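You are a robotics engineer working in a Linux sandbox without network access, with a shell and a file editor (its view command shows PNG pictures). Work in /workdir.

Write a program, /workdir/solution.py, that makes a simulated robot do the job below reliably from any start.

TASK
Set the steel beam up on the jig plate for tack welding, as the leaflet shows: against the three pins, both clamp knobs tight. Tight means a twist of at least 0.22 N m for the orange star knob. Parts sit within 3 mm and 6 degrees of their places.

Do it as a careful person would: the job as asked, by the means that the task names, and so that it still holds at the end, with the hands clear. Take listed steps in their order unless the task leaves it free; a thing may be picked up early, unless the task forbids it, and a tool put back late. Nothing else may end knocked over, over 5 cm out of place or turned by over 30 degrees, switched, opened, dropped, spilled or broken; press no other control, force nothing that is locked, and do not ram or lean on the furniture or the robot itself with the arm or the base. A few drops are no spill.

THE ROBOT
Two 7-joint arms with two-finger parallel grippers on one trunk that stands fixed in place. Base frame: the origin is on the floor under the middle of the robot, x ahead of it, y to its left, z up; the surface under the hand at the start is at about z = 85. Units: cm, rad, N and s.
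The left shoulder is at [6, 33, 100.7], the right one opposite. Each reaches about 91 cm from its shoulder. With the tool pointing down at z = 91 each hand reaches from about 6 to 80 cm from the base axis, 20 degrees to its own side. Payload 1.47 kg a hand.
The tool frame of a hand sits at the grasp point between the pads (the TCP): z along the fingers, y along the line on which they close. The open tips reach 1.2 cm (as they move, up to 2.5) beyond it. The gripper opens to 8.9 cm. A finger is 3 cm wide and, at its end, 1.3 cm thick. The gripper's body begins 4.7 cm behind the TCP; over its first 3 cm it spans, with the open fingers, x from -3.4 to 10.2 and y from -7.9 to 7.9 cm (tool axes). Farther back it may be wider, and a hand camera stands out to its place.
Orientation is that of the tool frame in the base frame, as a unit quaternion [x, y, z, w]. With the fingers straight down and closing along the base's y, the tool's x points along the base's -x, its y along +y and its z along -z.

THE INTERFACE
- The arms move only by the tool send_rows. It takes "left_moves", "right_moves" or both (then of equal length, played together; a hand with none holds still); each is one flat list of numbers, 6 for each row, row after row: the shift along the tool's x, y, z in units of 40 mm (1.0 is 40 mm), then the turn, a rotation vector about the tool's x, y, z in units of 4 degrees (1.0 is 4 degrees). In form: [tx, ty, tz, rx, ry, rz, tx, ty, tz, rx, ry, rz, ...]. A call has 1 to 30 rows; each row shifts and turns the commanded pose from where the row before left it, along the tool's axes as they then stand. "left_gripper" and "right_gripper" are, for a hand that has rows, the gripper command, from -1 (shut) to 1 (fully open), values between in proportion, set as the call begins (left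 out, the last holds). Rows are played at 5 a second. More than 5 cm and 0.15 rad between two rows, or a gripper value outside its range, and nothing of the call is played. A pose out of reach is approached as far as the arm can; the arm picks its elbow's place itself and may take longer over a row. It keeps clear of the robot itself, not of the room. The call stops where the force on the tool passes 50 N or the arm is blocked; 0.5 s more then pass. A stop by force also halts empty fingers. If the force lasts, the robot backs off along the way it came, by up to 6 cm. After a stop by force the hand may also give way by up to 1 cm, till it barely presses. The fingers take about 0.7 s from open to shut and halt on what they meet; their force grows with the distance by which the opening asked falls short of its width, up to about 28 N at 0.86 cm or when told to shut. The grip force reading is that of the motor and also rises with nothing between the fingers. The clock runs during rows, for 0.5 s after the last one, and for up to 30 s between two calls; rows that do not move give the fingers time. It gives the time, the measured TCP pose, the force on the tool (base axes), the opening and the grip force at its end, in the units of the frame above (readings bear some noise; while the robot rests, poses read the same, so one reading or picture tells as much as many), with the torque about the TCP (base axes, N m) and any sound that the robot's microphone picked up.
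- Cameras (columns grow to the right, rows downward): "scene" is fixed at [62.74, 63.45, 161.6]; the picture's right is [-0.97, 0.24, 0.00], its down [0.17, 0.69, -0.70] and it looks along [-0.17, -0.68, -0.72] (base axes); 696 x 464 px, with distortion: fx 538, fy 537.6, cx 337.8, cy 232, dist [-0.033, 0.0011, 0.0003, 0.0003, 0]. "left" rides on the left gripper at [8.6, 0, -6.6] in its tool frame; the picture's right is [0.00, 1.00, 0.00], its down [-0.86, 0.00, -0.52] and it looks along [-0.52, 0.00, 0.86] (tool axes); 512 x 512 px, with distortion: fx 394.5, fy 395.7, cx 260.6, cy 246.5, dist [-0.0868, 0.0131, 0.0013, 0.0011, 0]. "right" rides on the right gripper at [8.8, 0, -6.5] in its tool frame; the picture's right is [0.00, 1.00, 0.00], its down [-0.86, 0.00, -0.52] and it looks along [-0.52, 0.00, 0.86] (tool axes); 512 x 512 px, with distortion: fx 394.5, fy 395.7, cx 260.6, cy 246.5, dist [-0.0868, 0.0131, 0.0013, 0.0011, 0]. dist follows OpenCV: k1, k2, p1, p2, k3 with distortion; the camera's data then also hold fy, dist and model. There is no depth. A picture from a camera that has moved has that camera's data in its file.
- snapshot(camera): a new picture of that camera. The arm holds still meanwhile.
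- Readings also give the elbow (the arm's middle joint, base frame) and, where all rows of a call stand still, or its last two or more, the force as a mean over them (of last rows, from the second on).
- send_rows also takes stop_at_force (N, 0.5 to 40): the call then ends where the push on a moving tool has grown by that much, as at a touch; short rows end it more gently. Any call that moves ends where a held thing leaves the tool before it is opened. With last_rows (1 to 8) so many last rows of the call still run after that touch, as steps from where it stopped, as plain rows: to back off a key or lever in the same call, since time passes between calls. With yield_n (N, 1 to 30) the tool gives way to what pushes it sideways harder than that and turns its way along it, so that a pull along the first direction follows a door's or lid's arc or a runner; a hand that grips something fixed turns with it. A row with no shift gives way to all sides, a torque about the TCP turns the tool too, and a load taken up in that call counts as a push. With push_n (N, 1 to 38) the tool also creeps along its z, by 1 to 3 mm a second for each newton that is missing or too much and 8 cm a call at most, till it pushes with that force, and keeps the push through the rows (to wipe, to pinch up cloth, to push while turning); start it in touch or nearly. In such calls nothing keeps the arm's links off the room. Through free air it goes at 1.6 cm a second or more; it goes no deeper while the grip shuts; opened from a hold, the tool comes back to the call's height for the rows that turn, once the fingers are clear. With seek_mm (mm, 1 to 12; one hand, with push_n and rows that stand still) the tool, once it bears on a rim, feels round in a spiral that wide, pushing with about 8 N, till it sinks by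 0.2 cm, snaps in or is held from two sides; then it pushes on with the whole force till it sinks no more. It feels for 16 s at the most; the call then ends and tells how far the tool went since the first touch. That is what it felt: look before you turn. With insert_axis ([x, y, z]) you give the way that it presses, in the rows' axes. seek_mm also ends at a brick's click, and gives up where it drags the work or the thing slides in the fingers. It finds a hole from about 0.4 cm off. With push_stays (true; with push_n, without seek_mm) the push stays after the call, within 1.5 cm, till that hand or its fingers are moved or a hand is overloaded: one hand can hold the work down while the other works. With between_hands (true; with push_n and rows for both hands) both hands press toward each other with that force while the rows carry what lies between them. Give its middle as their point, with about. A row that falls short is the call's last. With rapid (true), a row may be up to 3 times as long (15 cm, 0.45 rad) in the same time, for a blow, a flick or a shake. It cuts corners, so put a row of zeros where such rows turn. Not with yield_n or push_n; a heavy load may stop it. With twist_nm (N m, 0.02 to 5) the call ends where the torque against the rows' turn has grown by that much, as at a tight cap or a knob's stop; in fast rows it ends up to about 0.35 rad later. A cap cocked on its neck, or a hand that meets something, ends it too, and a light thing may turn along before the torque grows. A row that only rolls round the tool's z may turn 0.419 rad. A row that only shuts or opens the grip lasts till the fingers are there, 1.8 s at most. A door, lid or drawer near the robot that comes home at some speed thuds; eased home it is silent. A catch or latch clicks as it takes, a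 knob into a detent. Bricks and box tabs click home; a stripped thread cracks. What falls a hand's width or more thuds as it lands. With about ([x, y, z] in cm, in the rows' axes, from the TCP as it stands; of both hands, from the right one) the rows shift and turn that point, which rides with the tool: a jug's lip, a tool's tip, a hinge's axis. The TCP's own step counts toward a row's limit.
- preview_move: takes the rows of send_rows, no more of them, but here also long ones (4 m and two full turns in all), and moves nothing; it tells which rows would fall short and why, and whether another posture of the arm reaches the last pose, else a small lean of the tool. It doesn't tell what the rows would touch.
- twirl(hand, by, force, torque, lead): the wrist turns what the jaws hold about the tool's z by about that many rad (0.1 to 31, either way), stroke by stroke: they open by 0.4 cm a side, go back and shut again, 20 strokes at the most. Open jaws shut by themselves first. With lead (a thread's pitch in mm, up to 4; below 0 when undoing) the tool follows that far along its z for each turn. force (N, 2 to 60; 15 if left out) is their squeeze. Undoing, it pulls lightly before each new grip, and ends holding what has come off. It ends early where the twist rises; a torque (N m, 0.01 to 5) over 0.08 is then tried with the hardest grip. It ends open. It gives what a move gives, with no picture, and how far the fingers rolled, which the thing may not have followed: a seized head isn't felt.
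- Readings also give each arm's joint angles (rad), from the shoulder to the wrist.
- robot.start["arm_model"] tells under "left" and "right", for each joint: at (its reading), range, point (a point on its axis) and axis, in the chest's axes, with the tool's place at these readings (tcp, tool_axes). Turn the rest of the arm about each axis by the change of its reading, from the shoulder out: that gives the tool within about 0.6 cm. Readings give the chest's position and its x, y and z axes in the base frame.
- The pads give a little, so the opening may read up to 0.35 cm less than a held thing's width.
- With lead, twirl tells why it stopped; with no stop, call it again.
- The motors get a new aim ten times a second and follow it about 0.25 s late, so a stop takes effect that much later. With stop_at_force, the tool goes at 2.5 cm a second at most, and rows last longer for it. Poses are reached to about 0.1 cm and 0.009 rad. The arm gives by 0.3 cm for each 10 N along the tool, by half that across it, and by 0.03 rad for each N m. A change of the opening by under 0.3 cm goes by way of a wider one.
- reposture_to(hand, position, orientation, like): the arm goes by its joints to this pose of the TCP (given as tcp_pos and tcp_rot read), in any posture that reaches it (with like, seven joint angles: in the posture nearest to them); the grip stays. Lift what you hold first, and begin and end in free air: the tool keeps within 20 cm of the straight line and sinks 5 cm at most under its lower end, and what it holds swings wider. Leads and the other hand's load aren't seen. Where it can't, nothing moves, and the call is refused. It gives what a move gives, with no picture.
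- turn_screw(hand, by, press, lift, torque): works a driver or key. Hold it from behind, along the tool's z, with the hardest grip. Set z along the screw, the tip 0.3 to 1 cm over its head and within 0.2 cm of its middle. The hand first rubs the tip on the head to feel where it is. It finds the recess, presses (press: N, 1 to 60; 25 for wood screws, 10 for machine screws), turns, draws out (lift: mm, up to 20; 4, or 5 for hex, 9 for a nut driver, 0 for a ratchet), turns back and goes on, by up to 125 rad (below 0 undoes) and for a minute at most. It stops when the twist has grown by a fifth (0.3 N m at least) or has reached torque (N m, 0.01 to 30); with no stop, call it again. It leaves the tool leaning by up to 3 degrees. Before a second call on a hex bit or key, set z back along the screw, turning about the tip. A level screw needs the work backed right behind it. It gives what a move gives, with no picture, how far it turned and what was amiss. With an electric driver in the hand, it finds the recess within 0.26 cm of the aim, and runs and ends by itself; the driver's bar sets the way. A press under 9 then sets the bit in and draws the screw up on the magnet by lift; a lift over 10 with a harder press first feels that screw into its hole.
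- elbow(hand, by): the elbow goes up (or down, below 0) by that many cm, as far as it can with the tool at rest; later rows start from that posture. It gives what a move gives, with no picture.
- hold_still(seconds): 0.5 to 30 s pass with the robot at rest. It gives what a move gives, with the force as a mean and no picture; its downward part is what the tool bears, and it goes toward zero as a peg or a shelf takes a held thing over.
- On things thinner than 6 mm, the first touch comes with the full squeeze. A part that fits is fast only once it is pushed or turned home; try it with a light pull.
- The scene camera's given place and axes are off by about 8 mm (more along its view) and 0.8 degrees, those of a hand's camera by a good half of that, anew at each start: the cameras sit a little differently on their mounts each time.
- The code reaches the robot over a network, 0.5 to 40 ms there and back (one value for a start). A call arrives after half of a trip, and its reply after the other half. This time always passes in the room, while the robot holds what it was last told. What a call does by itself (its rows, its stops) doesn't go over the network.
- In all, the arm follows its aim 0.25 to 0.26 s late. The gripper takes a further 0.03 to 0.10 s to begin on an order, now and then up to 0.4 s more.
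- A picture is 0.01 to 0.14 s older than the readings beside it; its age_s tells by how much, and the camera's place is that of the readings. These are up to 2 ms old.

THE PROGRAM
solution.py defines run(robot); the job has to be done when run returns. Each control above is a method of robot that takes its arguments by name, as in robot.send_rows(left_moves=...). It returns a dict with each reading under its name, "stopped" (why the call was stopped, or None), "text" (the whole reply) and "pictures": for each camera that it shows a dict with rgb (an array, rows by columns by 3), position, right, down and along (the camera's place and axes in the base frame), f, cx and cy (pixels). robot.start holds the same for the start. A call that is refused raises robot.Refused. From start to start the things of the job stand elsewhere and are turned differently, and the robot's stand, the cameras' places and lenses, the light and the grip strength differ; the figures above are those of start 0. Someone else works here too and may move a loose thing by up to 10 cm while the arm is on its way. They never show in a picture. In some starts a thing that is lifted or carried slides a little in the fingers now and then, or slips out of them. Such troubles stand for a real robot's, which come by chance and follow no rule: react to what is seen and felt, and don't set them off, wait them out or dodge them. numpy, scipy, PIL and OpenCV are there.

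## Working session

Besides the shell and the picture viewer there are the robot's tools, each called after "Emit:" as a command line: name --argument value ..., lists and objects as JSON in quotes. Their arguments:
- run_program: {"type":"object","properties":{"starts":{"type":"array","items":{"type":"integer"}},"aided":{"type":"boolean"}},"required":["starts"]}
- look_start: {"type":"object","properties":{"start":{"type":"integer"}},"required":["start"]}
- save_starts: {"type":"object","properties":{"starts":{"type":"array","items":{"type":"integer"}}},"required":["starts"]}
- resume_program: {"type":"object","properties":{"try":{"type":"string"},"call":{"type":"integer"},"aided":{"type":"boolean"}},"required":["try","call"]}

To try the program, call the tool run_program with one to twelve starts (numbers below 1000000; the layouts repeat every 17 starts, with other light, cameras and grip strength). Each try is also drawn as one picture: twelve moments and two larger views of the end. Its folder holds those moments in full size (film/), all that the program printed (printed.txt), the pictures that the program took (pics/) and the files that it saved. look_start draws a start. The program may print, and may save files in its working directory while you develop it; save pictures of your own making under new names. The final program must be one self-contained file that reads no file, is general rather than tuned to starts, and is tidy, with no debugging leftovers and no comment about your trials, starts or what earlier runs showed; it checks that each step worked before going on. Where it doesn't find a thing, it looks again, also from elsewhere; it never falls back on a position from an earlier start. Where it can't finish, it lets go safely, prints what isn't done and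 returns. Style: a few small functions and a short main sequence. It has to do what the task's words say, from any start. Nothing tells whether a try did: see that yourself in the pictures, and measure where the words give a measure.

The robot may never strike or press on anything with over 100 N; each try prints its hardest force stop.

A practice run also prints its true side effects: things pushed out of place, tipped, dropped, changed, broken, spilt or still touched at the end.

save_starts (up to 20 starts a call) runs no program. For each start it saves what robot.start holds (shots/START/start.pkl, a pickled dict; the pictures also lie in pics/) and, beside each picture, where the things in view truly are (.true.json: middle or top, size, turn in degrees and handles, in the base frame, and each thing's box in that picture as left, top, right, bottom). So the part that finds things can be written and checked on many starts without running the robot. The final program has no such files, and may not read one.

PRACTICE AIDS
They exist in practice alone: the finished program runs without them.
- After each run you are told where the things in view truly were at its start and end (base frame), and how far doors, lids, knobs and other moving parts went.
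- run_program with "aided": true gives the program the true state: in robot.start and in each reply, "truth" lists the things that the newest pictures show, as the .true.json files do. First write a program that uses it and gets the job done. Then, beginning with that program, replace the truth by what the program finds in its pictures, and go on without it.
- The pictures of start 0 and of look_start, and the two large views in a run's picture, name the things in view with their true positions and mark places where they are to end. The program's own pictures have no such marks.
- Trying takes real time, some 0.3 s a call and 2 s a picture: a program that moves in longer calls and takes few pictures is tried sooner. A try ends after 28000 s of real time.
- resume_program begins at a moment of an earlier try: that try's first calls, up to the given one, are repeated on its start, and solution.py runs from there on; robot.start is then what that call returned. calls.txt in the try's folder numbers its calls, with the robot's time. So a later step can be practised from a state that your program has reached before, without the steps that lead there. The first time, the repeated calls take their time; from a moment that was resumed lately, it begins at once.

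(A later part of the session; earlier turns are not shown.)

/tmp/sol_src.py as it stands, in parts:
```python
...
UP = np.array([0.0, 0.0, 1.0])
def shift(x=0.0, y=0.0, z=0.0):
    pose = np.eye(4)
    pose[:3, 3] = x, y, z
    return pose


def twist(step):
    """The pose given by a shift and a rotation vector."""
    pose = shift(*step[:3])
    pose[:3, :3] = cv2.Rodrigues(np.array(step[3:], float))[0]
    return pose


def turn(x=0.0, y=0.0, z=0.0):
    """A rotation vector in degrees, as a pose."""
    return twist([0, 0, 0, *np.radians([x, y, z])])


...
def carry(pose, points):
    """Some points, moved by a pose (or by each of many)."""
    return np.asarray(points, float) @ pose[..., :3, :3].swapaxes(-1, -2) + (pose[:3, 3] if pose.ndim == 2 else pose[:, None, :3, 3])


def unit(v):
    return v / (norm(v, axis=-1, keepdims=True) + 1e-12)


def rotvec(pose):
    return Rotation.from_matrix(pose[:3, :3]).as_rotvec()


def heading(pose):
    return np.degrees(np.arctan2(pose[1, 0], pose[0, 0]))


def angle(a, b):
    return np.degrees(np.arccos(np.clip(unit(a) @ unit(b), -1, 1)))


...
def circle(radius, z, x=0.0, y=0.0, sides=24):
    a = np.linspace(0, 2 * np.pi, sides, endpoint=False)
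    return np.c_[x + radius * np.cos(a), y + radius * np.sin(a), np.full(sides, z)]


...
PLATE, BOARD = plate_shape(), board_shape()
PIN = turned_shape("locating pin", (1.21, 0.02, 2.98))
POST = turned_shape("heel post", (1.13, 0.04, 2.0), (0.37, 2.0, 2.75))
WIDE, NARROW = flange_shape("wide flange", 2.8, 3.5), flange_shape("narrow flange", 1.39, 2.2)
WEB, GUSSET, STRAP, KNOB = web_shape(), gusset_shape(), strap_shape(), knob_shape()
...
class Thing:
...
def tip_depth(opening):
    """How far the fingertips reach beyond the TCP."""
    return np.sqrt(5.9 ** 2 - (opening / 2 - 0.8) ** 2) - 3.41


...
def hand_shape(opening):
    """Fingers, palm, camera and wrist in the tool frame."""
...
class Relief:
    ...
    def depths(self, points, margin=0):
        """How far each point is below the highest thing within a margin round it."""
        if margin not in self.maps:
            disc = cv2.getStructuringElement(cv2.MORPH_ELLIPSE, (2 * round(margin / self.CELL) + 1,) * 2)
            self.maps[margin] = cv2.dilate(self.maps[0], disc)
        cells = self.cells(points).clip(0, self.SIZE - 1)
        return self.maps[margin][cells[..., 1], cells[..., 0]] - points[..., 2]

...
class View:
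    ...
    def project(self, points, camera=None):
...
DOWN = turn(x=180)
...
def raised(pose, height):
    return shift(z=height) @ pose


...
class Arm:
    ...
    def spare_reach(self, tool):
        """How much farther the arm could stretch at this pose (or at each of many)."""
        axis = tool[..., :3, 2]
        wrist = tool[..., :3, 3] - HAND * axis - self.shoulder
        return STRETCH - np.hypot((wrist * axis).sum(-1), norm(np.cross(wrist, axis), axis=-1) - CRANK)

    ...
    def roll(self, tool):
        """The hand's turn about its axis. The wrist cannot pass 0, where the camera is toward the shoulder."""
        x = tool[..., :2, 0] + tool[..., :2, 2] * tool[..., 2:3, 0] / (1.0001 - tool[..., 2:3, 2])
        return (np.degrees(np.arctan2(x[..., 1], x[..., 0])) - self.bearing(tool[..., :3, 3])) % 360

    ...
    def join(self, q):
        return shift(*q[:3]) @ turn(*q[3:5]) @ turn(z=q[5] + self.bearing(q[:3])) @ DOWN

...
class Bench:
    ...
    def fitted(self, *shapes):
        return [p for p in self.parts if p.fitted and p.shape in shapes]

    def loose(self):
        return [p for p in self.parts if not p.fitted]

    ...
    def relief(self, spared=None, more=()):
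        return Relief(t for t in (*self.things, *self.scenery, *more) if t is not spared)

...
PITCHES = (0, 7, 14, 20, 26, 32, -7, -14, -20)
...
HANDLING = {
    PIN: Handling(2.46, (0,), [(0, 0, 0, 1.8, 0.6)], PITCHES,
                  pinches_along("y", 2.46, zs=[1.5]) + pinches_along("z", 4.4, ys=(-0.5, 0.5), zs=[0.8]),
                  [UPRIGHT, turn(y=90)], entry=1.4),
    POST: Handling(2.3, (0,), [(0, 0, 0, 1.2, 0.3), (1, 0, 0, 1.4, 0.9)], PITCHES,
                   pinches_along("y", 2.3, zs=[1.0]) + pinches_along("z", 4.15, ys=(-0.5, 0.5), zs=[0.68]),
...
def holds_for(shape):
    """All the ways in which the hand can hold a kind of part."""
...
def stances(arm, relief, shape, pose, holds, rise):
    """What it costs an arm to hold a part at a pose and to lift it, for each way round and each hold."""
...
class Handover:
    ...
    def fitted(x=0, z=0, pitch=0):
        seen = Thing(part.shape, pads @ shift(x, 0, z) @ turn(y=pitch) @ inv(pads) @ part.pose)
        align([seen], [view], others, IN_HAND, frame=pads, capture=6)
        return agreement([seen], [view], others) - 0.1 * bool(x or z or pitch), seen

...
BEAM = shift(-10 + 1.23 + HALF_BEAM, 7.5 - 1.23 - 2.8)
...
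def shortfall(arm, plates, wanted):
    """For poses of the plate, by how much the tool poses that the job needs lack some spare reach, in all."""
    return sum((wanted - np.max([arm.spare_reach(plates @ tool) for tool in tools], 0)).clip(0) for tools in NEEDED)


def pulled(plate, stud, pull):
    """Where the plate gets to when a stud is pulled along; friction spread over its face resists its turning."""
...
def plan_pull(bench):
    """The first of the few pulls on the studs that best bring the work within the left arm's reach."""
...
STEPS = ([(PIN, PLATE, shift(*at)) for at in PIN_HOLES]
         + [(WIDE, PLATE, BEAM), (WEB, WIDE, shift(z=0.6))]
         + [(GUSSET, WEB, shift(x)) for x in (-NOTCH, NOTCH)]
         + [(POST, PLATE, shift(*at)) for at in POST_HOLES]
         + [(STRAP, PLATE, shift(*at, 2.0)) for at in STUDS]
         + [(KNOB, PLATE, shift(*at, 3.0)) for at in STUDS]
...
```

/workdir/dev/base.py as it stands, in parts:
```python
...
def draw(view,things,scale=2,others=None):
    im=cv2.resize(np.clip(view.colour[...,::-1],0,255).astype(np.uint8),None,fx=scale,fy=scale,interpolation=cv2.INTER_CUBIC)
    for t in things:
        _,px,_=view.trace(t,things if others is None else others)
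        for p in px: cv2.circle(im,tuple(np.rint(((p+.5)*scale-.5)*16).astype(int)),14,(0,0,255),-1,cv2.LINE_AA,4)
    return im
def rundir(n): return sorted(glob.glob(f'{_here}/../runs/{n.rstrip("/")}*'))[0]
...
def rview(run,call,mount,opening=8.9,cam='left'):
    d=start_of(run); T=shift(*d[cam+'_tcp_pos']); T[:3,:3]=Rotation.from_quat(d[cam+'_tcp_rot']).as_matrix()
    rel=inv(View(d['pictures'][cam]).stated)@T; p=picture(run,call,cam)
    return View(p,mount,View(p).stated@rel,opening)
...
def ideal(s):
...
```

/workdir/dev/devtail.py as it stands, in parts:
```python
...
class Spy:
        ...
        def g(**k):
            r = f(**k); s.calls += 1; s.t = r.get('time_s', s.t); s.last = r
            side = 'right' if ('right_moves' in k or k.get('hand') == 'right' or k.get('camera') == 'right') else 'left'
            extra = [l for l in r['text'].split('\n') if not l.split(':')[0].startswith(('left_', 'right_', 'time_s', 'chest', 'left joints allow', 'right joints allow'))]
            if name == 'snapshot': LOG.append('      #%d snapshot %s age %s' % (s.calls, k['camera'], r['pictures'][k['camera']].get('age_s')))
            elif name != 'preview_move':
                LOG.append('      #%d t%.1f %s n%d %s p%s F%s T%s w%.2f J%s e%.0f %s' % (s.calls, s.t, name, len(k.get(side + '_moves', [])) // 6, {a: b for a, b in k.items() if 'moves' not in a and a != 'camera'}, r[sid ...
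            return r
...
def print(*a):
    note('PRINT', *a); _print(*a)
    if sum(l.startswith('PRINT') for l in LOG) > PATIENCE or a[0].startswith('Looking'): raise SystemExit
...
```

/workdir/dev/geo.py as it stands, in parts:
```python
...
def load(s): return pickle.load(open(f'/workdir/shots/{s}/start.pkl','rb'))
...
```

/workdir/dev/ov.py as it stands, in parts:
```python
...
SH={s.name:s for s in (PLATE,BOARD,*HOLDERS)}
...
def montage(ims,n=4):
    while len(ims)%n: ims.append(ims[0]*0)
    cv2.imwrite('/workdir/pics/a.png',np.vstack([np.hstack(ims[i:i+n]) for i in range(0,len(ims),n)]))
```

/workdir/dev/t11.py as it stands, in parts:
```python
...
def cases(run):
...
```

```bash
cd /workdir/dev; ./lg 018_start20 '=== step 5' 'PRINT' | head -30; ./lg 018_start27 | grep -n -i 'stop\|50 N' | head; grep -n '50 N\|passed' ../runs/018_start27/log.txt | cut -c1-400 | head -3; ls ../runs/018_start20 | head -50 | tr '\n' ' '
```

```text
=== step 5 gusset call 114 t 217.70 cpu 35.17
plan gusset left 1.12 width 0.60 final [ 49.25 -13.92  91.33  -5.15  -4.74 179.9 ] NoneType
travel 19 96.37
#115 t224.1 n20 {'g': -0.59} p[49.39, -13.88, 95.43] F[0.6, -1.1, -0.7] T[-0.02, 0.0, -0.01] w1.80 e124 
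follow gusset [ 0.07 -0.02  0.  ] 0.76 0.65
take gusset [ 0.07 -0.02  0.  ] 0.65
#117 t226.7 n8 {'stop_at_force': 8} p[49.22, -14.04, 91.38] F[-0.6, 0.8, 0.5] T[0.01, 0.02, 0.01] w1.80 e123 
#118 t227.4 n1 {} p[49.37, -13.97, 91.3] F[0.1, 1.0, -0.7] T[0.01, 0.04, 0.0] w1.80 e123 
#119 t228.3 n1 {'g': -1.0} p[49.38, -13.97, 91.3] F[0.4, 0.0, -0.6] T[-0.02, -0.01, 0.02] w0.59 e123 
gripped [ 0.05 -0.02  0.04] 0.59 [ 0.4  0.  -0.6] False
#120 t229.7 n4 {'stop_at_force': 25} p[49.51, -13.89, 93.22] F[-0.4, -0.7, -1.3] T[0.01, -0.02, 0.0] w0.59 e124 
travel 21 99.42
#121 t235.3 n23 {} p[71.21, 14.91, 99.4] F[-0.9, 0.7, 0.0] T[0.0, -0.01, -0.01] w0.59 e120 
follow jig plate [ 0.06 -0.05  0.  ] -0.22 0.87
follow wide flange [0.17 0.03 0.  ] 0.22 0.79
load [ 0.07 -0.03 -0.06] [ 0.03  0.05 -0.09] px 1.32 0.38 0.72
#123 t237.2 n4 {} p[72.0, 14.85, 97.7] F[0.9, -0.9, 11.0] T[-0.06, -0.23, 0.01] w0.59 e120 
#124 t238.3 n3 {} p[71.91, 14.8, 97.54] F[2.8, -0.8, 22.5] T[-0.01, -0.37, -0.04] w0.59 e120 
#125 t239.6 n3 {} p[71.13, 14.89, 94.37] F[-2.2, 0.6, 9.6] T[-0.04, 0.02, -0.01] w0.59 e119 
#126 t240.3 n1 {} p[71.42, 14.91, 94.57] F[-3.9, -0.5, -3.4] T[-0.03, 0.34, -0.02] w0.59 e119 
#127 t241.1 n1 {} p[71.87, 14.8, 96.18] F[0.3, -1.8, -2.0] T[-0.1, 0.04, -0.04] w0.59 e120 
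lined up [ 0.26 -0.13  0.48] [-0.35 -0.58  0.27]
#128 t243.2 n8 {'stop_at_force': 7} p[71.71, 14.83, 95.09] F[-0.5, -2.7, 0.7] T[-0.07, 0.0, 0.01] w0.59 e120 
lower [ 0.13 -0.1  -0.16] [-0.5 -2.7  0.7] False
#129 t244.1 n1 {'g': -0.59} p[71.76, 14.94, 94.99] F[0.1, 0.3, -0.6] T[0.0, -0.07, -0.02] w1.80 e120 
#130 t245.2 n3 {} p[71.86, 14.95, 97.66] F[-0.9, -0.1, 0.5] T[0.01, -0.02, -0.01] w1.80 e120 
follow jig plate [ 0.02 -0.02  0.  ] -0.01 0.82
follow wide flange [-0.05 -0.02  0.  ] 0.07 0.44
follow wide flange [-0.07 -0.02  0.  ] 0.17 0.46
confirm gusset [-0.16  0.09  0.  ] [ 0.5   2.1  -0.99] 0.17
128:twirl fingers rolled: 3.211 | strokes: 4 | stopped: the twist at the wrist rose to the torque asked for [73.22 24.46 93.19]
140:twirl fingers rolled: 0.297 | strokes: 2 | stopped: the twist at the wrist rose to the torque asked for [65.2  18.63 93.1 ]
70:      #32 t102.5 send_rows n4 {} p[64.78, 18.47, 92.0] F[-1.0, 0.8, 0.5] T[0.0, -0.02, -0.02] w4.12 J[0.8, 0.6, -0.7, 1.5, 0.4, 1.2, 0.9] e123 stops so far: 1, the hardest at 50 N | stopped in row 3 (left hand): the force on the tool passed its limit at 50 N (the readings are from after the stop); the commanded pose is now the measured one
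72:      #33 t105.3 send_rows n9 {'left_gripper': 1.0} p[74.94, 22.56, 103.47] F[-0.5, 0.1, 0.1] T[0.0, 0.03, -0.01] w8.87 J[0.3, 0.9, -0.6, 0.6, 0.5, 1.6, 1.0] e115 stops so far: 1, the hardest at 50 N
75:      #35 t110.9 send_rows n22 {'left_gripper': 1.0} p[72.72, 13.13, 103.66] F[-1.1, 0.2, 0.9] T[0.01, 0.02, -0.01] w8.87 J[0.4, 0.8, -0.2, 0.7, 0.2, 1.5, -1.2] e117 stops so far: 1, the hardest at 50 N
calls.txt film film.png log.txt o032.jpg o032.pkl o038.jpg o038.pkl o047.jpg o047.pkl o052.jpg o052.pkl o058.jpg o058.pkl o065.jpg o065.pkl o067.jpg o067.pkl o074.jpg o074.pkl o081.jpg o081.pkl o083.jpg o083.pkl o089.jpg o089.pkl o098.jpg o098.pkl o100.jpg o100.pkl o105.jpg o105.pkl o114.jpg o114.pkl o116.jpg o116.pkl o122.jpg o122.pkl o131.jpg o131.pkl o135.jpg o135.pkl o158.jpg o158.pkl o170.jpg o170.pkl o190.jpg o190.pkl o210.jpg o210.pkl 
```

```bash
cd /workdir/dev; cat sheet.py | head -20; ls ../runs/018_start28/o43*.jpg; python - <<'E'
import cv2,glob
a=cv2.imread('../runs/018_start28/o436.jpg'); 
fs=sorted(glob.glob('../runs/018_start28/o4[5-9]*.jpg')); print(fs[:3])
b=cv2.imread(fs[0])
cv2.imwrite('/workdir/pics/a.png',cv2.resize(cv2.hconcat([a,b]),None,fx=.7,fy=.7,interpolation=cv2.INTER_AREA))
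E
```

```text
import sys,cv2,glob,numpy as np
run=glob.glob('/workdir/runs/'+sys.argv[1]+'*')[0]; box=[int(x) for x in sys.argv[2].split(',')]; ims=[]
for c in sys.argv[3:]:
    im=cv2.imread(f'{run}/o{int(c):03d}.jpg')[box[1]:box[3],box[0]:box[2]]; im=(255*(im/255.)**.7).astype(np.uint8); cv2.putText(im,c,(5,20),0,.7,(0,255,0),2); ims.append(im)
n=max(1,min(len(ims),2000//ims[0].shape[1]))
while len(ims)%n: ims.append(ims[0]*0)
cv2.imwrite('/workdir/pics/a.png',np.vstack([np.hstack(ims[i:i+n]) for i in range(0,len(ims),n)]))
../runs/018_start28/o430.jpg
../runs/018_start28/o434.jpg
../runs/018_start28/o436.jpg
['../runs/018_start28/o463.jpg', '../runs/018_start28/o479.jpg', '../runs/018_start28/o495.jpg']
```

View /workdir/pics/a.png

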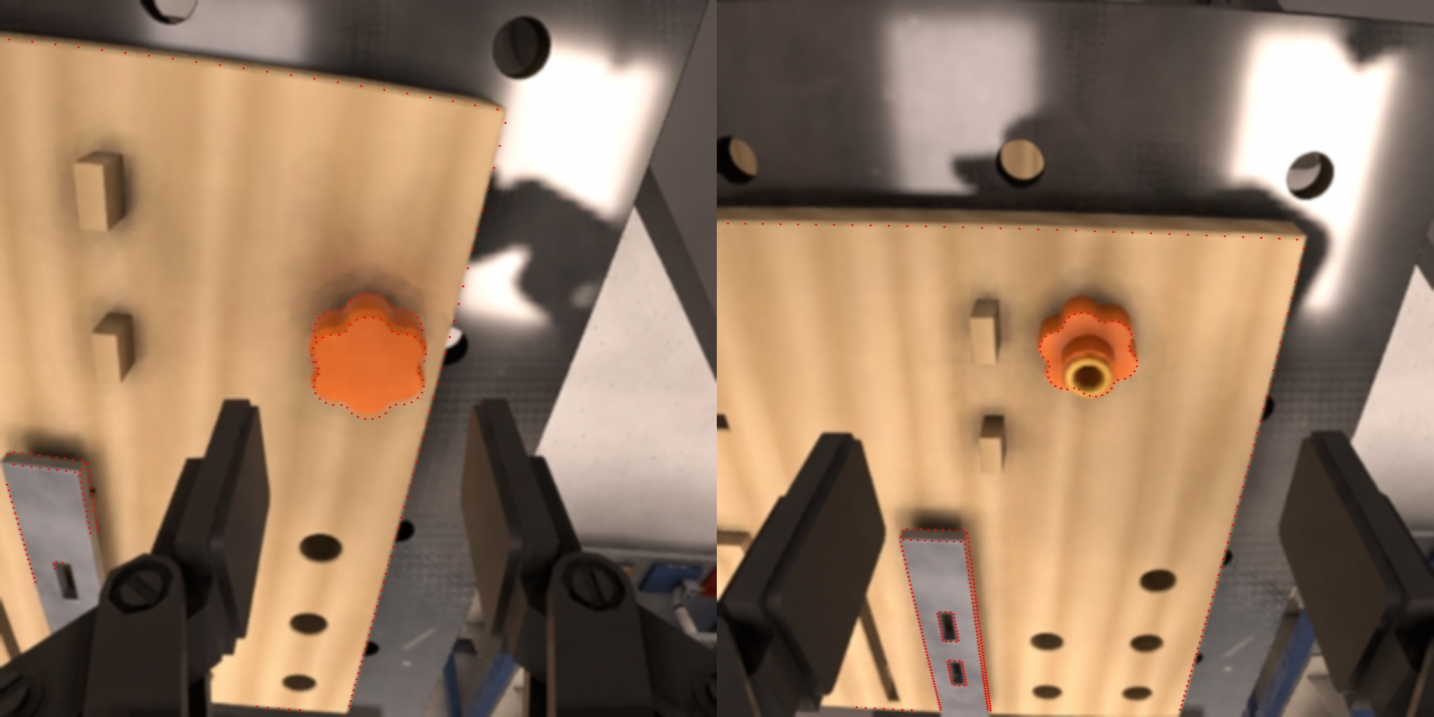

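```bash
cd /workdir/dev; cat base.py | head -70; cat t17.py; python -c "import mujoco" 2>&1 | tail -1; cat sub.py
```

```text
import pickle,json,time,sys,glob,os
_here=os.path.dirname(os.path.abspath(__file__))
_src='\n'.join(open(f).read() for f in sorted(glob.glob(_here+'/src/*.py')))
open('/tmp/sol_src.py','w').write(_src)
exec(compile(_src,'/tmp/sol_src.py','exec'))
def note(*a): print(*a)
def show(*a): pass
np.set_printoptions(precision=2,suppress=True,linewidth=200)
def truth(s): return json.load(open(f'{_here}/../shots/{s}/pics/000_scene.true.json'))['things']
def draw(view,things,scale=2,others=None):
    im=cv2.resize(np.clip(view.colour[...,::-1],0,255).astype(np.uint8),None,fx=scale,fy=scale,interpolation=cv2.INTER_CUBIC)
    for t in things:
        _,px,_=view.trace(t,things if others is None else others)
        for p in px: cv2.circle(im,tuple(np.rint(((p+.5)*scale-.5)*16).astype(int)),14,(0,0,255),-1,cv2.LINE_AA,4)
    return im
def rundir(n): return sorted(glob.glob(f'{_here}/../runs/{n.rstrip("/")}*'))[0]
def picture(run,call,cam='left'):
    snaps=[int(l.split()[0]) for l in open(rundir(run)+'/calls.txt') if 'snapshot' in l]
    files=sorted(x[:-5] for x in glob.glob(rundir(run)+'/pics/*.json') if '/000_' not in x and 'true' not in x)
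    f=files[snaps.index(call)-len(snaps)] if call else f'{rundir(run)}/pics/000_{cam}'; d=json.load(open(f+'.json')); d['rgb']=cv2.imread(f+'.png')[...,::-1].copy(); return d
def start_of(run): return pickle.load(open(f'{_here}/../shots/{int(rundir(run).split("start")[-1])%17}/start.pkl','rb'))
def rview(run,call,mount,opening=8.9,cam='left'):
    d=start_of(run); T=shift(*d[cam+'_tcp_pos']); T[:3,:3]=Rotation.from_quat(d[cam+'_tcp_rot']).as_matrix()
    rel=inv(View(d['pictures'][cam]).stated)@T; p=picture(run,call,cam)
    return View(p,mount,View(p).stated@rel,opening)
def fake(run):
    class R: start=start_of(run)
    return Bench(R)
def ideal(s):
    d=pickle.load(open(f'{_here}/../shots/{s}/start.pkl','rb'))
    class R: start=d
    b=Bench(R); t=truth(s); g=lambda n:[x for x in t if n in x['name']]
    b.plate=Thing(PLATE,shift(*g('jig plate')[0]['centre'][:2],86.9)@turn(z=g('jig plate')[0]['yaw']))
    B=shift(*g('board')[0]['centre'][:2],87)@turn(z=-135); b.board=Thing(BOARD,B)
    top = Thing(slab_shape("bench", grid((-70, 70), (-20, 60), (-6, -2))), B)
    leaflet = Thing(slab_shape("leaflet", np.vstack([rectangle((-50, 50), (17.4 + 0.4 * z, 37), z - 2) for z in (0, 28)])), B)
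    b.scenery=[top,leaflet]
    b.parts=[Thing(sh,B@h) for sh,hs in HOLDERS.items() for h in hs if sh not in (POST,KNOB)]
    b.parts+=[Thing(POST,shift(*x['centre'][:2],x['foot_top_z'][0]+1.4)) for x in g('post')]+[Thing(KNOB,shift(*x['centre'][:2],87)@turn(z=x['yaw'])) for x in g('knob')]
    return b
from t11 import *
import base,t10; base.note=lambda *a:0
rng=np.random.default_rng(int(sys.argv[1]))
for s in map(int,sys.argv[2:]):
    b=ideal(s)
    for k in range(12):
        p=shortfall(b.left,b.plate.pose,.75) and plan_pull(b)
        if not p: break
        b.plate.pose=pulled(b.plate.pose,*p)
    for shape,sup,place in STEPS:
        support=b.plate if sup is PLATE else b.fitted(sup)[0]; seat=support.pose@place
        part=min([p for p in b.loose() if p.shape is shape],key=lambda p:norm(p.centre-b.plate.centre))
        rel=b.relief(part); home=part.centre
        for n in range(300):
            rest=HANDLING[shape].rests[-1] if shape in (PIN,POST,KNOB) else HANDLING[shape].rests[rng.integers(len(HANDLING[shape].rests))]
            f=rng.uniform(0,1); pose=shift(*(home*f+(1-f)*seat[:3,3]+rng.normal(0,3,3)))@turn(z=rng.uniform(0,360))@rest@shift(*-shape.centre)
            cl=carry(pose,shape.cloud); d=rel.depths(cl); pose=raised(pose,d.max())
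            if np.ptp(d+cl[:,2])<(.2 if n<200 else 1.2) and (d+cl[:,2]).min()>84: break
        part.pose=pose; o=[]; t0=time.time(); at=carry(inv(b.board.pose),part.centre)
        try: t10.carry_out(b,part,seat,o)
        except Trouble as e: o.append('FAIL')
        print(s,shape.name,at,'tilt %.0f'%angle(pose[:3,2],UP),' '.join(o),'%.0fs'%(time.time()-t0),flush=True)
        part.pose,part.fitted=seat,True
def sub(p,*pairs):
    import glob
    p=glob.glob('/workdir/dev/src/'+p+'*')[0] if '.' not in p else p
    s=open(p).read()
    for a,b in zip(pairs[::2],pairs[1::2]):
        assert s.count(a)==1,(p,a,s.count(a)); s=s.replace(a,b)
    open(p,'w').write(s)
def between(p,a,b,new):
    import glob
    p=glob.glob('/workdir/dev/src/'+p+'*')[0] if '.' not in p else p
    s=open(p).read(); i=s.index(a); j=s.index(b,i+1) if b else len(s)
    open(p,'w').write(s[:i]+new+s[j:])
```

```bash
cd /workdir/dev; python -c "import mujoco; print(mujoco.__version__)"; cat t10.py; cat > t21.py <<'E'
from base import *
def needed(maxpitch):
    out=[]
    for shape,sup,place in STEPS:
        h=HANDLING[shape]; base={PLATE:np.eye(4),WIDE:BEAM,WEB:BEAM@shift(z=.6)}[sup]
        top=max(h.entry+.3, 4.8 if shape is GUSSET else 0)
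        pitches=PITCHES if shape is KNOB else h.pitches
        tools=[]
        for (cost,*point,low),yaw,pitch in itertools.product(h.pinches,h.yaws,pitches):
            if abs(pitch)>maxpitch: continue
            a=np.radians(pitch); depth=(point[2]-low-1.55*abs(np.sin(a)))/np.cos(a)-tip_depth(h.width)
            t=shift(*point)@turn(z=yaw)@DOWN@turn(y=pitch)@shift(z=depth)
            tools+=[raised(base@place,top)@s@t for s in shape.symmetries if s[2,2]>0]
        out.append(np.array(tools))
    return out
N=needed(26)
for s in range(17):
    b=ideal(s); P=b.plate.pose; a=b.left
    sp=[a.spare_reach(P@t).max() for t in N]
    pb=inv(b.board.pose)@P
    print(s,P[:2,3],'b',pb[:2,3],'%.0f'%heading(pb),'wide %.1f web %.1f gus %.1f %.1f strap %.1f %.1f narrow %.1f others %.1f'%(*sp[3:7],*sp[9:11],sp[13],min(sp[:3]+sp[7:9]+sp[11:13])))
E
OMP_NUM_THREADS=1 python t21.py
```

```text
3.10.0
from base import *
import base; base.note=lambda *a:0
def carry_out(b,part,seat,out):
    for n in range(5):
        arm,hold,taken,then=plan_move(b,part,seat); tool=taken@hold.tool
        out.append('%s%.0f'%(arm.side[0] if then is not None else '',angle(-UP,tool[:3,2])))
        if then is None: return
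        if isinstance(then,Handover): out.append('HO'); return
        part.pose=then; out.append('>(%.0f,%.0f)'%tuple((inv(b.board.pose)@then)[:2,3]))
    out.append('LOOP')
if __name__=='__main__':
  for s in map(int,sys.argv[1:]):
    b=ideal(s); t0=time.time(); out=[]
    for k in range(12):
        sp=shortfall(b.left,b.plate.pose,.75)
        if not sp: break
        p=plan_pull(b)
        if p is None: break
        b.plate.pose=pulled(b.plate.pose,*p); out.append('%d:%.1f'%(p[0][0],norm(p[1])))
    L=inv(b.board.pose)@b.plate.pose
    print(s,' '.join(out),'spare %.1f'%sp,L[:2,3],'%.0f'%heading(L),'%.0fs'%(time.time()-t0),end=' | '); t0=time.time(); out=[]
    for shape,sup,place in STEPS:
        support=b.plate if sup is PLATE else b.fitted(sup)[0]; seat=support.pose@place
        part=min([p for p in b.loose() if p.shape is shape],key=lambda p:norm(p.centre-b.plate.centre))
        o=[]
        try: carry_out(b,part,seat,o)
        except Trouble as e: o.append('FAIL')
        out.append(shape.name.split()[-1][:2]+':'+''.join(o))
        part.pose,part.fitted=seat,True
    print(' '.join(out),'%.0fs'%(time.time()-t0),flush=True)
0 [67.2 10.6] b [-32.53   0.  ] -0 wide 3.2 web 4.8 gus 7.8 14.4 strap 15.9 21.0 narrow 3.1 others 8.3
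1 [69.1 24.7] b [-33.87  -3.61] -119 wide 10.8 web 12.4 gus 14.8 21.7 strap 13.3 17.7 narrow 10.6 others 10.1
2 [77.8 21.2] b [-32.53   0.  ] -0 wide -3.7 web -1.0 gus -1.4 7.6 strap 6.2 12.9 narrow -3.1 others 0.7
3 [73.7 21.3] b [-34.72   2.05] 22 wide -0.8 web -0.3 gus 6.5 10.1 strap 14.8 17.6 narrow -1.4 others 5.2
4 [74.2  3.5] b [-32.39   0.  ] -0 wide -5.9 web -4.5 gus -0.3 5.5 strap 7.9 12.3 narrow -6.0 others -0.7
5 [78.  17.1] b [-29.7   -6.93] -92 wide 0.4 web 5.0 gus -3.3 9.5 strap -2.1 6.6 narrow 1.9 others 0.6
6 [73.9 14.1] b [-34.72  -2.76] -166 wide 4.2 web 5.0 gus 15.1 10.5 strap 10.8 7.9 narrow 3.7 others 3.7
7 [72.3 33.9] b [-32.6  -2.9] 174 wide 7.9 web 12.2 gus 17.2 4.8 strap 14.1 5.8 narrow 9.1 others 7.7
8 [77.8 14.2] b [-32.53   0.  ] -0 wide -5.4 web -3.2 gus -1.8 6.1 strap 6.1 12.0 narrow -5.1 others -0.7
9 [74.8 19.4] b [-34.08  -0.85] -151 wide 4.4 web 3.9 gus 14.4 12.9 strap 10.5 9.5 narrow 3.2 others 4.5
10 [74.2 17.7] b [-32.46  -0.07] -0 wide -1.1 web 1.3 gus 2.0 10.3 strap 9.7 16.0 narrow -0.7 others 3.6
11 [63.6 14.2] b [-32.53  -5.09] 89 wide 9.8 web 14.4 gus 18.3 5.4 strap 20.0 10.6 narrow 11.1 others 13.7
12 [66.7 26.4] b [-33.38  -6.51] -2 wide 7.9 web 11.0 gus 8.7 18.7 strap 15.9 23.5 narrow 8.5 others 12.3
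13 [66.5 31.9] b [-32.1   -5.52] -93 wide 13.6 web 17.1 gus 12.4 23.6 strap 13.0 20.4 narrow 14.3 others 13.2
14 [74.2 24.7] b [-32.39   0.  ] -0 wide 0.4 web 3.3 gus 2.0 11.5 strap 9.5 16.6 narrow 1.0 others 4.7
15 [70.7 21.2] b [-32.53   0.  ] -0 wide 3.0 web 5.6 gus 5.4 14.2 strap 13.1 19.7 narrow 3.4 others 7.6
16 [70.7 21.2] b [-32.53   0.  ] -0 wide 3.0 web 5.6 gus 5.4 14.2 strap 13.1 19.7 narrow 3.4 others 7.6
```

```bash
cd /workdir/dev; cp -r src src_v2; cat > drops.py <<'E'
"""own physics model: where do parts end when let go on the way to the jig? -> drops.pkl"""
from base import *
import base, mujoco; base.note=lambda *a:0
def quat(T): q=Rotation.from_matrix(T[:3,:3]).as_quat(); return '%f %f %f %f'%(q[3],*q[:3])
def geoms(shape,key,assets):
    out=''
    if shape in (PIN,POST):
        for r,z0,z1 in [(0.7,-1.4,0)]+list(shape.rounds[1:]): out+=f'<geom type="cylinder" size="{r/100} {(z1-z0)/200}" pos="0 0 {(z0+z1)/200}"/>'
        return out
    for i,bl in enumerate(shape.blocks):
        n=f'{key}_{i}'; assets.append(f'<mesh name="{n}" vertex="{" ".join("%f"%v for v in (bl/100).ravel())}"/>')
        out+=f'<geom type="mesh" mesh="{n}" {"density=%r"%"1300" if shape is KNOB and i==1 else ""}/>'
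    return out
def drop(b,part,pose,vel,rng):
    assets=[]; body=''
    for k,t in enumerate(b.things+b.scenery):
        T=pose if t is part else t.pose
        body+=f'<body pos="{" ".join(map(str,T[:3,3]/100))}" quat="{quat(T)}">{"<freejoint/>" if t is part else ""}{geoms(t.shape,"m%d"%k,assets)}</body>'
    m=mujoco.MjModel.from_xml_string(f'<mujoco><option timestep="0.001" cone="elliptic"/><default><geom density="7800" condim="6" friction="0.5 0.002 0.0002" solref="0.004 0.8"/></default><asset>{"".join(assets)}</asset><worldbody>{body}</worldbody></mujoco>')
    d=mujoco.MjData(m); d.qvel[:3]=vel/100; d.qvel[3:]=rng.normal(0,2.5,3)
    mujoco.mj_step(m,d,2500)
    T=shift(*d.qpos[:3]*100); T[:3,:3]=Rotation.from_quat(np.roll(d.qpos[3:7],-1)).as_matrix(); return T
def near(b):
    for k in range(12):
        p=shortfall(b.left,b.plate.pose,.75) and plan_pull(b)
        if not p: break
        b.plate.pose=pulled(b.plate.pose,*p)
if __name__=='__main__':
    rng=np.random.default_rng(0); cases=[]
    for s in range(16):
        b=ideal(s); near(b)
        for i,(shape,sup,place) in enumerate(STEPS):
            seat=(b.plate if sup is PLATE else b.fitted(sup)[0]).pose@place
            part=min([p for p in b.loose() if p.shape is shape],key=lambda p:norm(p.centre-b.plate.centre)); rel=b.relief(part)
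            goal=min(seat@shape.symmetries,key=lambda g:norm((g-part.pose)[:3,:3])); a,g=raised(part.pose,2),raised(goal,max(HANDLING[shape].entry+1.3,HANDLING[shape].over))
            fs=np.linspace(0,1,20); rv=rotvec(g@inv(a))
            path=[shift(*(a[:3,3]*(1-f)+g[:3,3]*f))@twist([0,0,0,*rv*f])@shift(*-a[:3,3])@a for f in fs]
            lift=np.array([rel.depths(carry(p,shape.cloud),1.2).max()+1.2 for p in path]).clip(0); ap=abs(np.subtract.outer(*[np.arange(20)]*2))
            lift=(lift-(ap-1).clip(0)).max(1)
            for n in range(2):
                k=rng.integers(0,19); T=drop(b,part,raised(path[k],lift[k]),unit((g-a)[:3,3])*8,rng)
                cases.append(dict(s=s,step=i,index=b.parts.index(part),pose=T,seat=seat,plate=b.plate.pose.copy(),parts=[(p.pose.copy(),p.fitted) for p in b.parts]))
            part.pose,part.fitted=seat,True
    pickle.dump(cases,open('drops.pkl','wb'))
    for shape in HANDLING:
        cs=[c for c in cases if STEPS[c['step']][0] is shape]
        t=np.array([angle(c['pose'][:3,2],UP) for c in cs]); z=np.array([carry(c['pose'],shape.corners)[:,2].min() for c in cs])
        print(shape.name,np.histogram(t,[0,3,12,45,80,100,135,165,181])[0],'on bench',((z<85.5)&(z>84)).sum(),'fell',(z<84).sum())
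E
time OMP_NUM_THREADS=1 python drops.py
```

```text
locating pin [31  0  4  5 52  3  0  1] on bench 22 fell 5
heel post [16  0  1  4 40  3  0  0] on bench 16 fell 0
wide flange [ 4 13 13  2  0  0  0  0] on bench 2 fell 0
web [ 4  3  3 11  9  2  0  0] on bench 1 fell 0
gusset [13  0  4  4 36  7  0  0] on bench 14 fell 1
clamp strap [21  7 25  0  6  0  0  5] on bench 9 fell 0
star knob [19  0  0 44  0  0  0  1] on bench 13 fell 0
narrow flange [ 7  2 11  4  4  1  1  2] on bench 2 fell 0
real	1m43.775s
user	1m42.534s
sys	0m1.148s
```

```bash
cd /workdir/dev; cat > t22.py <<'E'
"""coverage of picking holds on simulated drops"""
from base import *
import base; base.note=lambda *a:0
CASES=pickle.load(open('drops.pkl','rb'))
def scene(c):
    b=ideal(c['s']); b.plate.pose=c['plate']
    for p,(pose,f) in zip(b.parts,c['parts']): p.pose,p.fitted=pose,f
    part=b.parts[c['index']]; part.pose=c['pose']; return b,part
if __name__=='__main__':
    from collections import Counter
    n=Counter(); t0=time.time()
    for k,c in enumerate(CASES):
        if c['pose'][2,3]<84: continue
        b,part=scene(c); rel=b.relief(part); holds=holds_for(part.shape)
        cs=[stances(a,rel,part.shape,part.pose,holds,1.7).min() for a in b.arms]; n[part.shape.name]+=1
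        if min(cs)==np.inf:
            print(k,c['s'],part.shape.name,'board',carry(inv(b.board.pose),part.centre),'plate',carry(inv(b.plate.pose),part.centre)[:2],'up',part.pose[2,:3]); n['fail '+part.shape.name]+=1
    print(n,time.time()-t0)
E
OMP_NUM_THREADS=1 python t22.py | cut -c1-400; python -c "
from base import *
print(len(hand_shape(3.).cloud),{s.name:len(holds_for(s)) for s in HANDLING})"
```

```text
14 0 heel post board [-29.53   5.07   1.63] plate [2.99 5.07] up [-0.08 -1.    0.  ]
24 0 star knob board [-17.75  -2.76  -0.58] plate [14.78 -2.76] up [-0.49 -0.67  0.56]
27 0 narrow flange board [-29.5    0.47   4.16] plate [3.03 0.47] up [ 0.16  0.89 -0.43]
34 1 wide flange board [-12.04   7.28   0.99] plate [-20.1   13.81] up [-0.    0.25  0.97]
43 1 heel post board [-31.21   4.05   1.03] plate [-7.98 -1.38] up [0.05 1.   0.  ]
44 1 heel post board [-27.99  -9.24   1.08] plate [2.08 7.87] up [0.33 0.94 0.08]
48 1 clamp strap board [-21.25  -3.95  -0.8 ] plate [-5.82 11.21] up [-0. -0. -1.]
54 1 narrow flange board [-23.37  -5.29   1.42] plate [-3.62 10.  ] up [-0.19  0.65 -0.74]
62 2 wide flange board [-14.49   7.22   1.04] plate [16.33 14.41] up [ 0.1  -0.03  0.99]
63 2 wide flange board [-9.13  8.36  0.97] plate [21.73 15.34] up [-0.08 -0.    1.  ]
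65 2 web board [-22.23  -4.9    2.24] plate [8.13 2.58] up [-0.05  0.8   0.59]
67 2 gusset board [-19.88   3.58  -0.52] plate [10.8  10.97] up [ 0.77 -0.61 -0.21]
69 2 gusset board [-16.47  -6.29  -0.19] plate [13.83  0.98] up [-0.52  0.81 -0.27]
81 2 star knob board [-21.57  -9.6    1.25] plate [ 8.61 -2.14] up [ 0.78 -0.45  0.43]
82 2 narrow flange board [-28.71  -2.08   3.94] plate [1.76 5.65] up [ 0.04 -0.66  0.75]
97 3 gusset board [-19.97   4.97  -1.7 ] plate [15.04 -1.58] up [1. 0. 0.]
100 3 heel post board [-17.26  -5.83  -0.27] plate [ 11.46 -12.12] up [-0.4  -0.59 -0.7 ]
109 3 star knob board [-19.11  -8.45  -0.7 ] plate [  8.49 -13.32] up [-0. -0. -1.]
110 3 narrow flange board [-31.32   0.67   3.85] plate [3.17 0.97] up [-0.    0.49  0.87]
120 4 web board [-13.77   3.86   0.3 ] plate [16.65 13.76] up [ 0. -1. -0.]
121 4 web board [-24.73  -4.46   2.18] plate [6.03 4.99] up [-0.06 -0.81  0.58]
122 4 gusset board [-16.67   2.07  -0.05] plate [13.82 11.85] up [-0.86 -0.29  0.42]
146 5 wide flange board [-9.22  6.46  2.28] plate [-22.24  17.82] up [-0.   -0.74  0.68]
147 5 wide flange board [-8.58  8.07  2.41] plate [-23.87  18.42] up [-0.15 -0.29  0.95]
148 5 web board [-20.05  -7.04   2.28] plate [-8.5   7.29] up [-0.14 -0.77 -0.62]
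152 5 gusset board [-18.09 -14.23   0.25] plate [-1.36  9.4 ] up [ 1.   -0.01 -0.02]
156 5 heel post board [-20.17 -14.49   1.12] plate [-1.06  7.33] up [ 0.93  0.36 -0.07]
177 6 web board [-31.39  -7.33   1.96] plate [-2.    0.77] up [ 0.02 -0.77 -0.63]
181 6 gusset board [-17.05  -4.26  -0.42] plate [-16.02   5.08] up [-0.8  -0.    0.61]
185 6 heel post board [-17.99  -7.35  -0.87] plate [-13.7    7.33] up [-0.27  0.96  0.  ]
193 6 star knob board [-31.69  -8.45   1.8 ] plate [-1.2   1.61] up [-0. -0.  1.]
204 7 web board [-7.75  0.65  1.61] plate [-24.44  -5.94] up [0.03 0.9  0.44]
205 7 web board [-27.03  -6.2    2.57] plate [-4.72 -0.48] up [-0.05 -0.69  0.72]
206 7 gusset board [-18.1   -0.91  -0.69] plate [-14.01  -5.12] up [ 0.84 -0.51 -0.17]
208 7 gusset board [-9.02  3.69  0.3 ] plate [-23.39  -9.06] up [-1. -0.  0.]
210 7 heel post board [-17.81  -1.51  -0.87] plate [-14.25  -4.5 ] up [-0.39  0.92  0.  ]
221 7 star knob board [-34.32  -5.21   1.25] plate [ 2.48 -1.98] up [ 0.78 -0.45  0.43]
230 8 wide flange board [-10.35   7.72   1.04] plate [16.03 22.59] up [-0.08  0.    1.  ]
231 8 wide flange board [-11.8    7.05   0.95] plate [14.82 21.53] up [-0.    0.23  0.97]
238 8 heel post board [-17.95  -9.9   -0.27] plate [13.75  3.53] up [ 0.65  0.3  -0.7 ]
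247 8 star knob board [-24.83 -12.48   1.25] plate [ 7.89 -0.89] up [-0.78  0.45  0.43]
248 8 star knob board [-25.53 -12.57   1.25] plate [ 7.24 -1.18] up [-0.78 -0.45  0.43]
249 8 star knob board [-24.18 -14.25   1.25] plate [ 9.01 -2.41] up [0.78 0.45 0.43]
250 8 narrow flange board [-27.48  -4.69   4.14] plate [3.13 5.82] up [-0.   -0.77  0.64]
256 9 locating pin board [-18.59   1.25  -0.79] plate [-15.88   1.67] up [ 0.71 -0.7  -0.  ]
258 9 wide flange board [-20.84  -0.27   2.24] plate [-13.16   1.78] up [ 0.01 -0.74  0.67]
260 9 web board [-14.19   3.34   0.3 ] plate [-20.72   2.21] up [ 0. -1. -0.]
261 9 web board [-26.13  -6.37   2.11] plate [-5.45  4.18] up [-0.03 -0.85  0.53]
262 9 gusset board [-18.24  -1.33  -0.65] plate [-14.82   4.04] up [-0.87 -0.    0.5 ]
265 9 gusset board [3.84 7.19 0.3 ] plate [-38.08   8.43] up [ 1. -0. -0.]
267 9 heel post board [-17.22  -3.64  -0.87] plate [-14.47   6.55] up [-0.96 -0.3   0.  ]
272 9 clamp strap board [-18.27   0.5   -0.79] plate [-15.76   2.47] up [ 0. -0. -1.]
282 10 locating pin board [-17.97  -6.42  -0.79] plate [13.72  0.18] up [0.91 0.41 0.  ]
290 10 gusset board [-23.26   7.11  -0.87] plate [ 6.16 12.59] up [ 0.9  -0.42 -0.14]
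306 10 narrow flange board [-27.04   0.76   2.4 ] plate [3.54 5.69] up [ 0.06 -1.    0.  ]
314 11 wide flange board [-14.71   6.49   2.45] plate [ 11.89 -17.61] up [ 0.09 -0.55  0.83]
330 11 star knob board [-20.87 -10.44  -0.65] plate [ -5.15 -11.75] up [-0.78  0.45  0.43]
335 11 narrow flange board [-32.56  -4.58   3.2 ] plate [0.51 0.04] up [-0.  0.  1.]
338 12 locating pin board [-18.72  -6.56  -0.79] plate [14.65  0.46] up [0.48 0.88 0.  ]
343 12 wide flange board [-11.3    8.23   2.01] plate [21.55 15.5 ] up [0.33 0.07 0.94]
346 12 gusset board [-32.12  -0.08   0.77] plate [1.03 6.46] up [ 0.98 -0.17  0.06]
347 12 gusset board [-31.57   1.73   0.48] plate [1.52 8.29] up [ 0.99 -0.15 -0.05]
357 12 clamp strap board [-19.4   -6.35  -0.79] plate [13.97  0.65] up [ 0. -0. -1.]
358 12 star knob board [-36.09  -9.49   1.25] plate [-2.61 -3.08] up [0.78 0.45 0.43]
359 12 star knob board [-19.47 -10.86  -0.65] plate [14.05 -3.87] up [-0.78  0.45  0.43]
360 12 star knob board [-17.45  -8.62  -0.65] plate [15.99 -1.55] up [ 0.78 -0.45  0.43]
370 13 wide flange board [-14.4    6.27   2.72] plate [-12.7   17.07] up [-0.07 -0.47  0.88]
372 13 web board [-21.74  -1.69   2.09] plate [-4.37 10.15] up [-0.03 -0.69  0.72]
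385 13 clamp strap board [-24.24  -7.42   2.  ] plate [1.5  7.95] up [-0.48 -0.5   0.72]
391 13 narrow flange board [-26.17  -5.47   4.1 ] plate [-0.35  5.92] up [-0.    0.73  0.68]
401 14 web board [-29.06   0.66   2.39] plate [1.51 5.15] up [-0.   -0.8   0.61]
408 14 heel post board [-18.79   7.94  -0.87] plate [10.36 14.11] up [ 0.21 -0.98  0.  ]
414 14 star knob board [-32.49  -5.08   1.29] plate [-0.87 -1.09] up [ 0.72 -0.51  0.47]
419 14 narrow flange board [-19.43  -0.47   3.29] plate [11.19  5.71] up [-0.16 -0.72  0.68]
420 15 locating pin board [-17.89 -11.78  -0.79] plate [ 14.63 -11.78] up [-0.97  0.23  0.  ]
428 15 web board [-28.8    5.2    2.41] plate [3.73 5.2 ] up [-0.   -0.79  0.61]
434 15 heel post board [-17.78  -7.36  -0.35] plate [14.75 -7.36] up [-0.31 -0.8  -0.52]
436 15 heel post board [-17.73  -9.26  -0.87] plate [14.79 -9.26] up [ 0.91 -0.42  0.  ]
442 15 star knob board [-17.72  -4.81  -0.67] plate [14.81 -4.81] up [-0.   -0.89  0.45]
443 15 star knob board [-18.05  -6.44  -0.57] plate [14.48 -6.44] up [-0.82 -0.18  0.54]
Counter({'locating pin': 91, 'heel post': 64, 'clamp strap': 64, 'star knob': 64, 'gusset': 63, 'wide flange': 32, 'web': 32, 'narrow flange': 32, 'fail star knob': 15, 'fail gusset': 13, 'fail heel post': 12, 'fail web': 12, 'fail wide flange': 11, 'fail narrow flange': 9, 'fail clamp strap': 4, 'fail locating pin': 4}) 103.81944823265076
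1428 {'locating pin': 237, 'heel post': 246, 'wide flange': 685, 'web': 1069, 'gusset': 1089, 'clamp strap': 759, 'star knob': 437, 'narrow flange': 876}
```

```bash
cd /workdir/dev; cat ov.py t11.py | head -70; grep -n 'snapshot\|likeliest\|examine' ../runs/018_start20/log.txt | sed -n '/#13[0-9] /,$p' | cut -c1-60 | awk '{printf "%s %s %s| ", $2,$3,($2=="likeliest"||$2=="examine")?"":""}' | cut -c1-900
```

```text
from base import *
SH={s.name:s for s in (PLATE,BOARD,*HOLDERS)}
def loadview(run,call,opening=None):
    d=pickle.load(open(f'{rundir(run)}/o{call:03d}.pkl','rb'))
    if opening is None:
        import re
        w=None
        for l in open(rundir(run)+'/log.txt'):
            m=re.match(r' +#(\d+) t',l)
            if m and int(m[1])>call: break
            if m: w=float(re.search(r' w([\d.-]+) ',l)[1])
        opening=w
    v=View(picture(run,call),d['mount'],d['tool'],opening); v.opening=opening
    return v,[Thing(SH[n],p,f) for n,p,f in d['things']]
def events(run,key):
    out=[];c=None;step=None
    for l in open(rundir(run)+'/log.txt'):
        if 'snapshot' in l: c=int(l.split()[0][1:])
        if l.startswith('=== step'): step=' '.join(l.split()[3:]).split(' call')[0]
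        if l.startswith(key): out.append((c,step,l.strip()))
    return out
def crop(v,th,things,half=70,scale=4):
    im=draw(v,[th],scale,things); p=(v.project(th.centre).clip(half,512-half)*scale).astype(int); h=half*scale
    im=im[p[1]-h:p[1]+h,p[0]-h:p[0]+h]; return (255*(im/255.)**.6).astype(np.uint8)
def montage(ims,n=4):
    while len(ims)%n: ims.append(ims[0]*0)
    cv2.imwrite('/workdir/pics/a.png',np.vstack([np.hstack(ims[i:i+n]) for i in range(0,len(ims),n)]))
from base import *
SH={s.name:s for s in (PLATE,BOARD,*HOLDERS)}
def cases(run):
    for i,c in enumerate(pickle.load(open(rundir(run)+'/cases.pkl','rb'))):
        b=fake(run); un=lambda t: Thing(SH.get(t[0]) or slab_shape(t[0],t[3]),t[1],t[2])
        b.parts=[un(t) for t in c['parts']]
        for k in ('plate','board'): setattr(b,k,un(c[k]))
        b.scenery=[un(c['top']),un(c['leaflet'])]
        b.left.mount[:]=c['mounts'][0]
        views=[View(picture(run,n),b.left.mount,tool,op) for n,tool,op in c['calls']]
        yield i,b,SH[c['shape']],c,views
if __name__=='__main__':
    rows=[]
    for run in ('014_start1/','014_start3','014_start12','014_start16'):
        row=[]
        for i,b,sh,c,views in cases(run):
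            v=views[1]; p=v.project(np.r_[c['held'][:2,3],87]).astype(int).clip(128,384)
            im=np.clip(v.colour[p[1]-128:p[1]+128,p[0]-128:p[0]+128,::-1],0,255).astype(np.uint8).copy(); cv2.putText(im,'%d %s'%(i,sh.name),(3,14),0,.5,(0,255,0),1); row.append(cv2.resize(im,(220,220)))
        row+=[row[0]*0]*(9-len(row)); rows.append(np.hstack(row))
    cv2.imwrite('/workdir/pics/a.png',np.vstack(rows)); print(c['truth'][:2] if c['truth'] else c['truth2'][:2])
#131 snapshot | #133 snapshot | #135 snapshot | #140 snapshot | #142 snapshot | #144 snapshot | #146 snapshot | #148 snapshot | #150 snapshot | #152 snapshot | #154 snapshot | gusset 0.56 | #156 snapshot | #158 snapshot | gusset [59.71 | #160 snapshot | #162 snapshot | #164 snapshot | #166 snapshot | gusset 0.62 | #168 snapshot | #170 snapshot | gusset [64.26 | #172 snapshot | #174 snapshot | #176 snapshot | #178 snapshot | gusset 0.45 | #180 snapshot | #182 snapshot | #184 snapshot | #186 snapshot | gusset 0.60 | #188 snapshot | #190 snapshot | gusset [53.06 | #192 snapshot | #194 snapshot | #196 snapshot | #198 snapshot | gusset 0.44 | #200 snapshot | #202 snapshot | #204 snapshot | #206 snapshot | gusset 0.64 | #208 snapshot | #210 snapshot | gusset [65.18 | #212 snapshot | #214 snapshot | #216 snapshot | #218 snapshot | gusset 0.58 | #220 snapshot | #222 snapshot | gusset [52.41 | 
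```

```bash
cd /workdir/dev; cat > t23.py <<'E'
from ov import *
run='018_start20'; d=pickle.load(open(rundir(run)+'/o158.pkl','rb')); th=[Thing(SH[n],p,f) for n,p,f in d['things']][:-1]
ims=[]
for c in (148,150,152,154,172,174,176,178):
    v=rview(run,c,d['mount']); im=draw(v,th,1); im=(255*(im/255.)**.7).astype(np.uint8); cv2.circle(im,tuple(v.project(np.array([83.7,11.9,87.1])).astype(int).tolist()),40,(0,255,0),1); ims.append(cv2.resize(im,(420,420),interpolation=cv2.INTER_AREA))
montage(ims)
E
python t23.py
```

```text
(no output)
```

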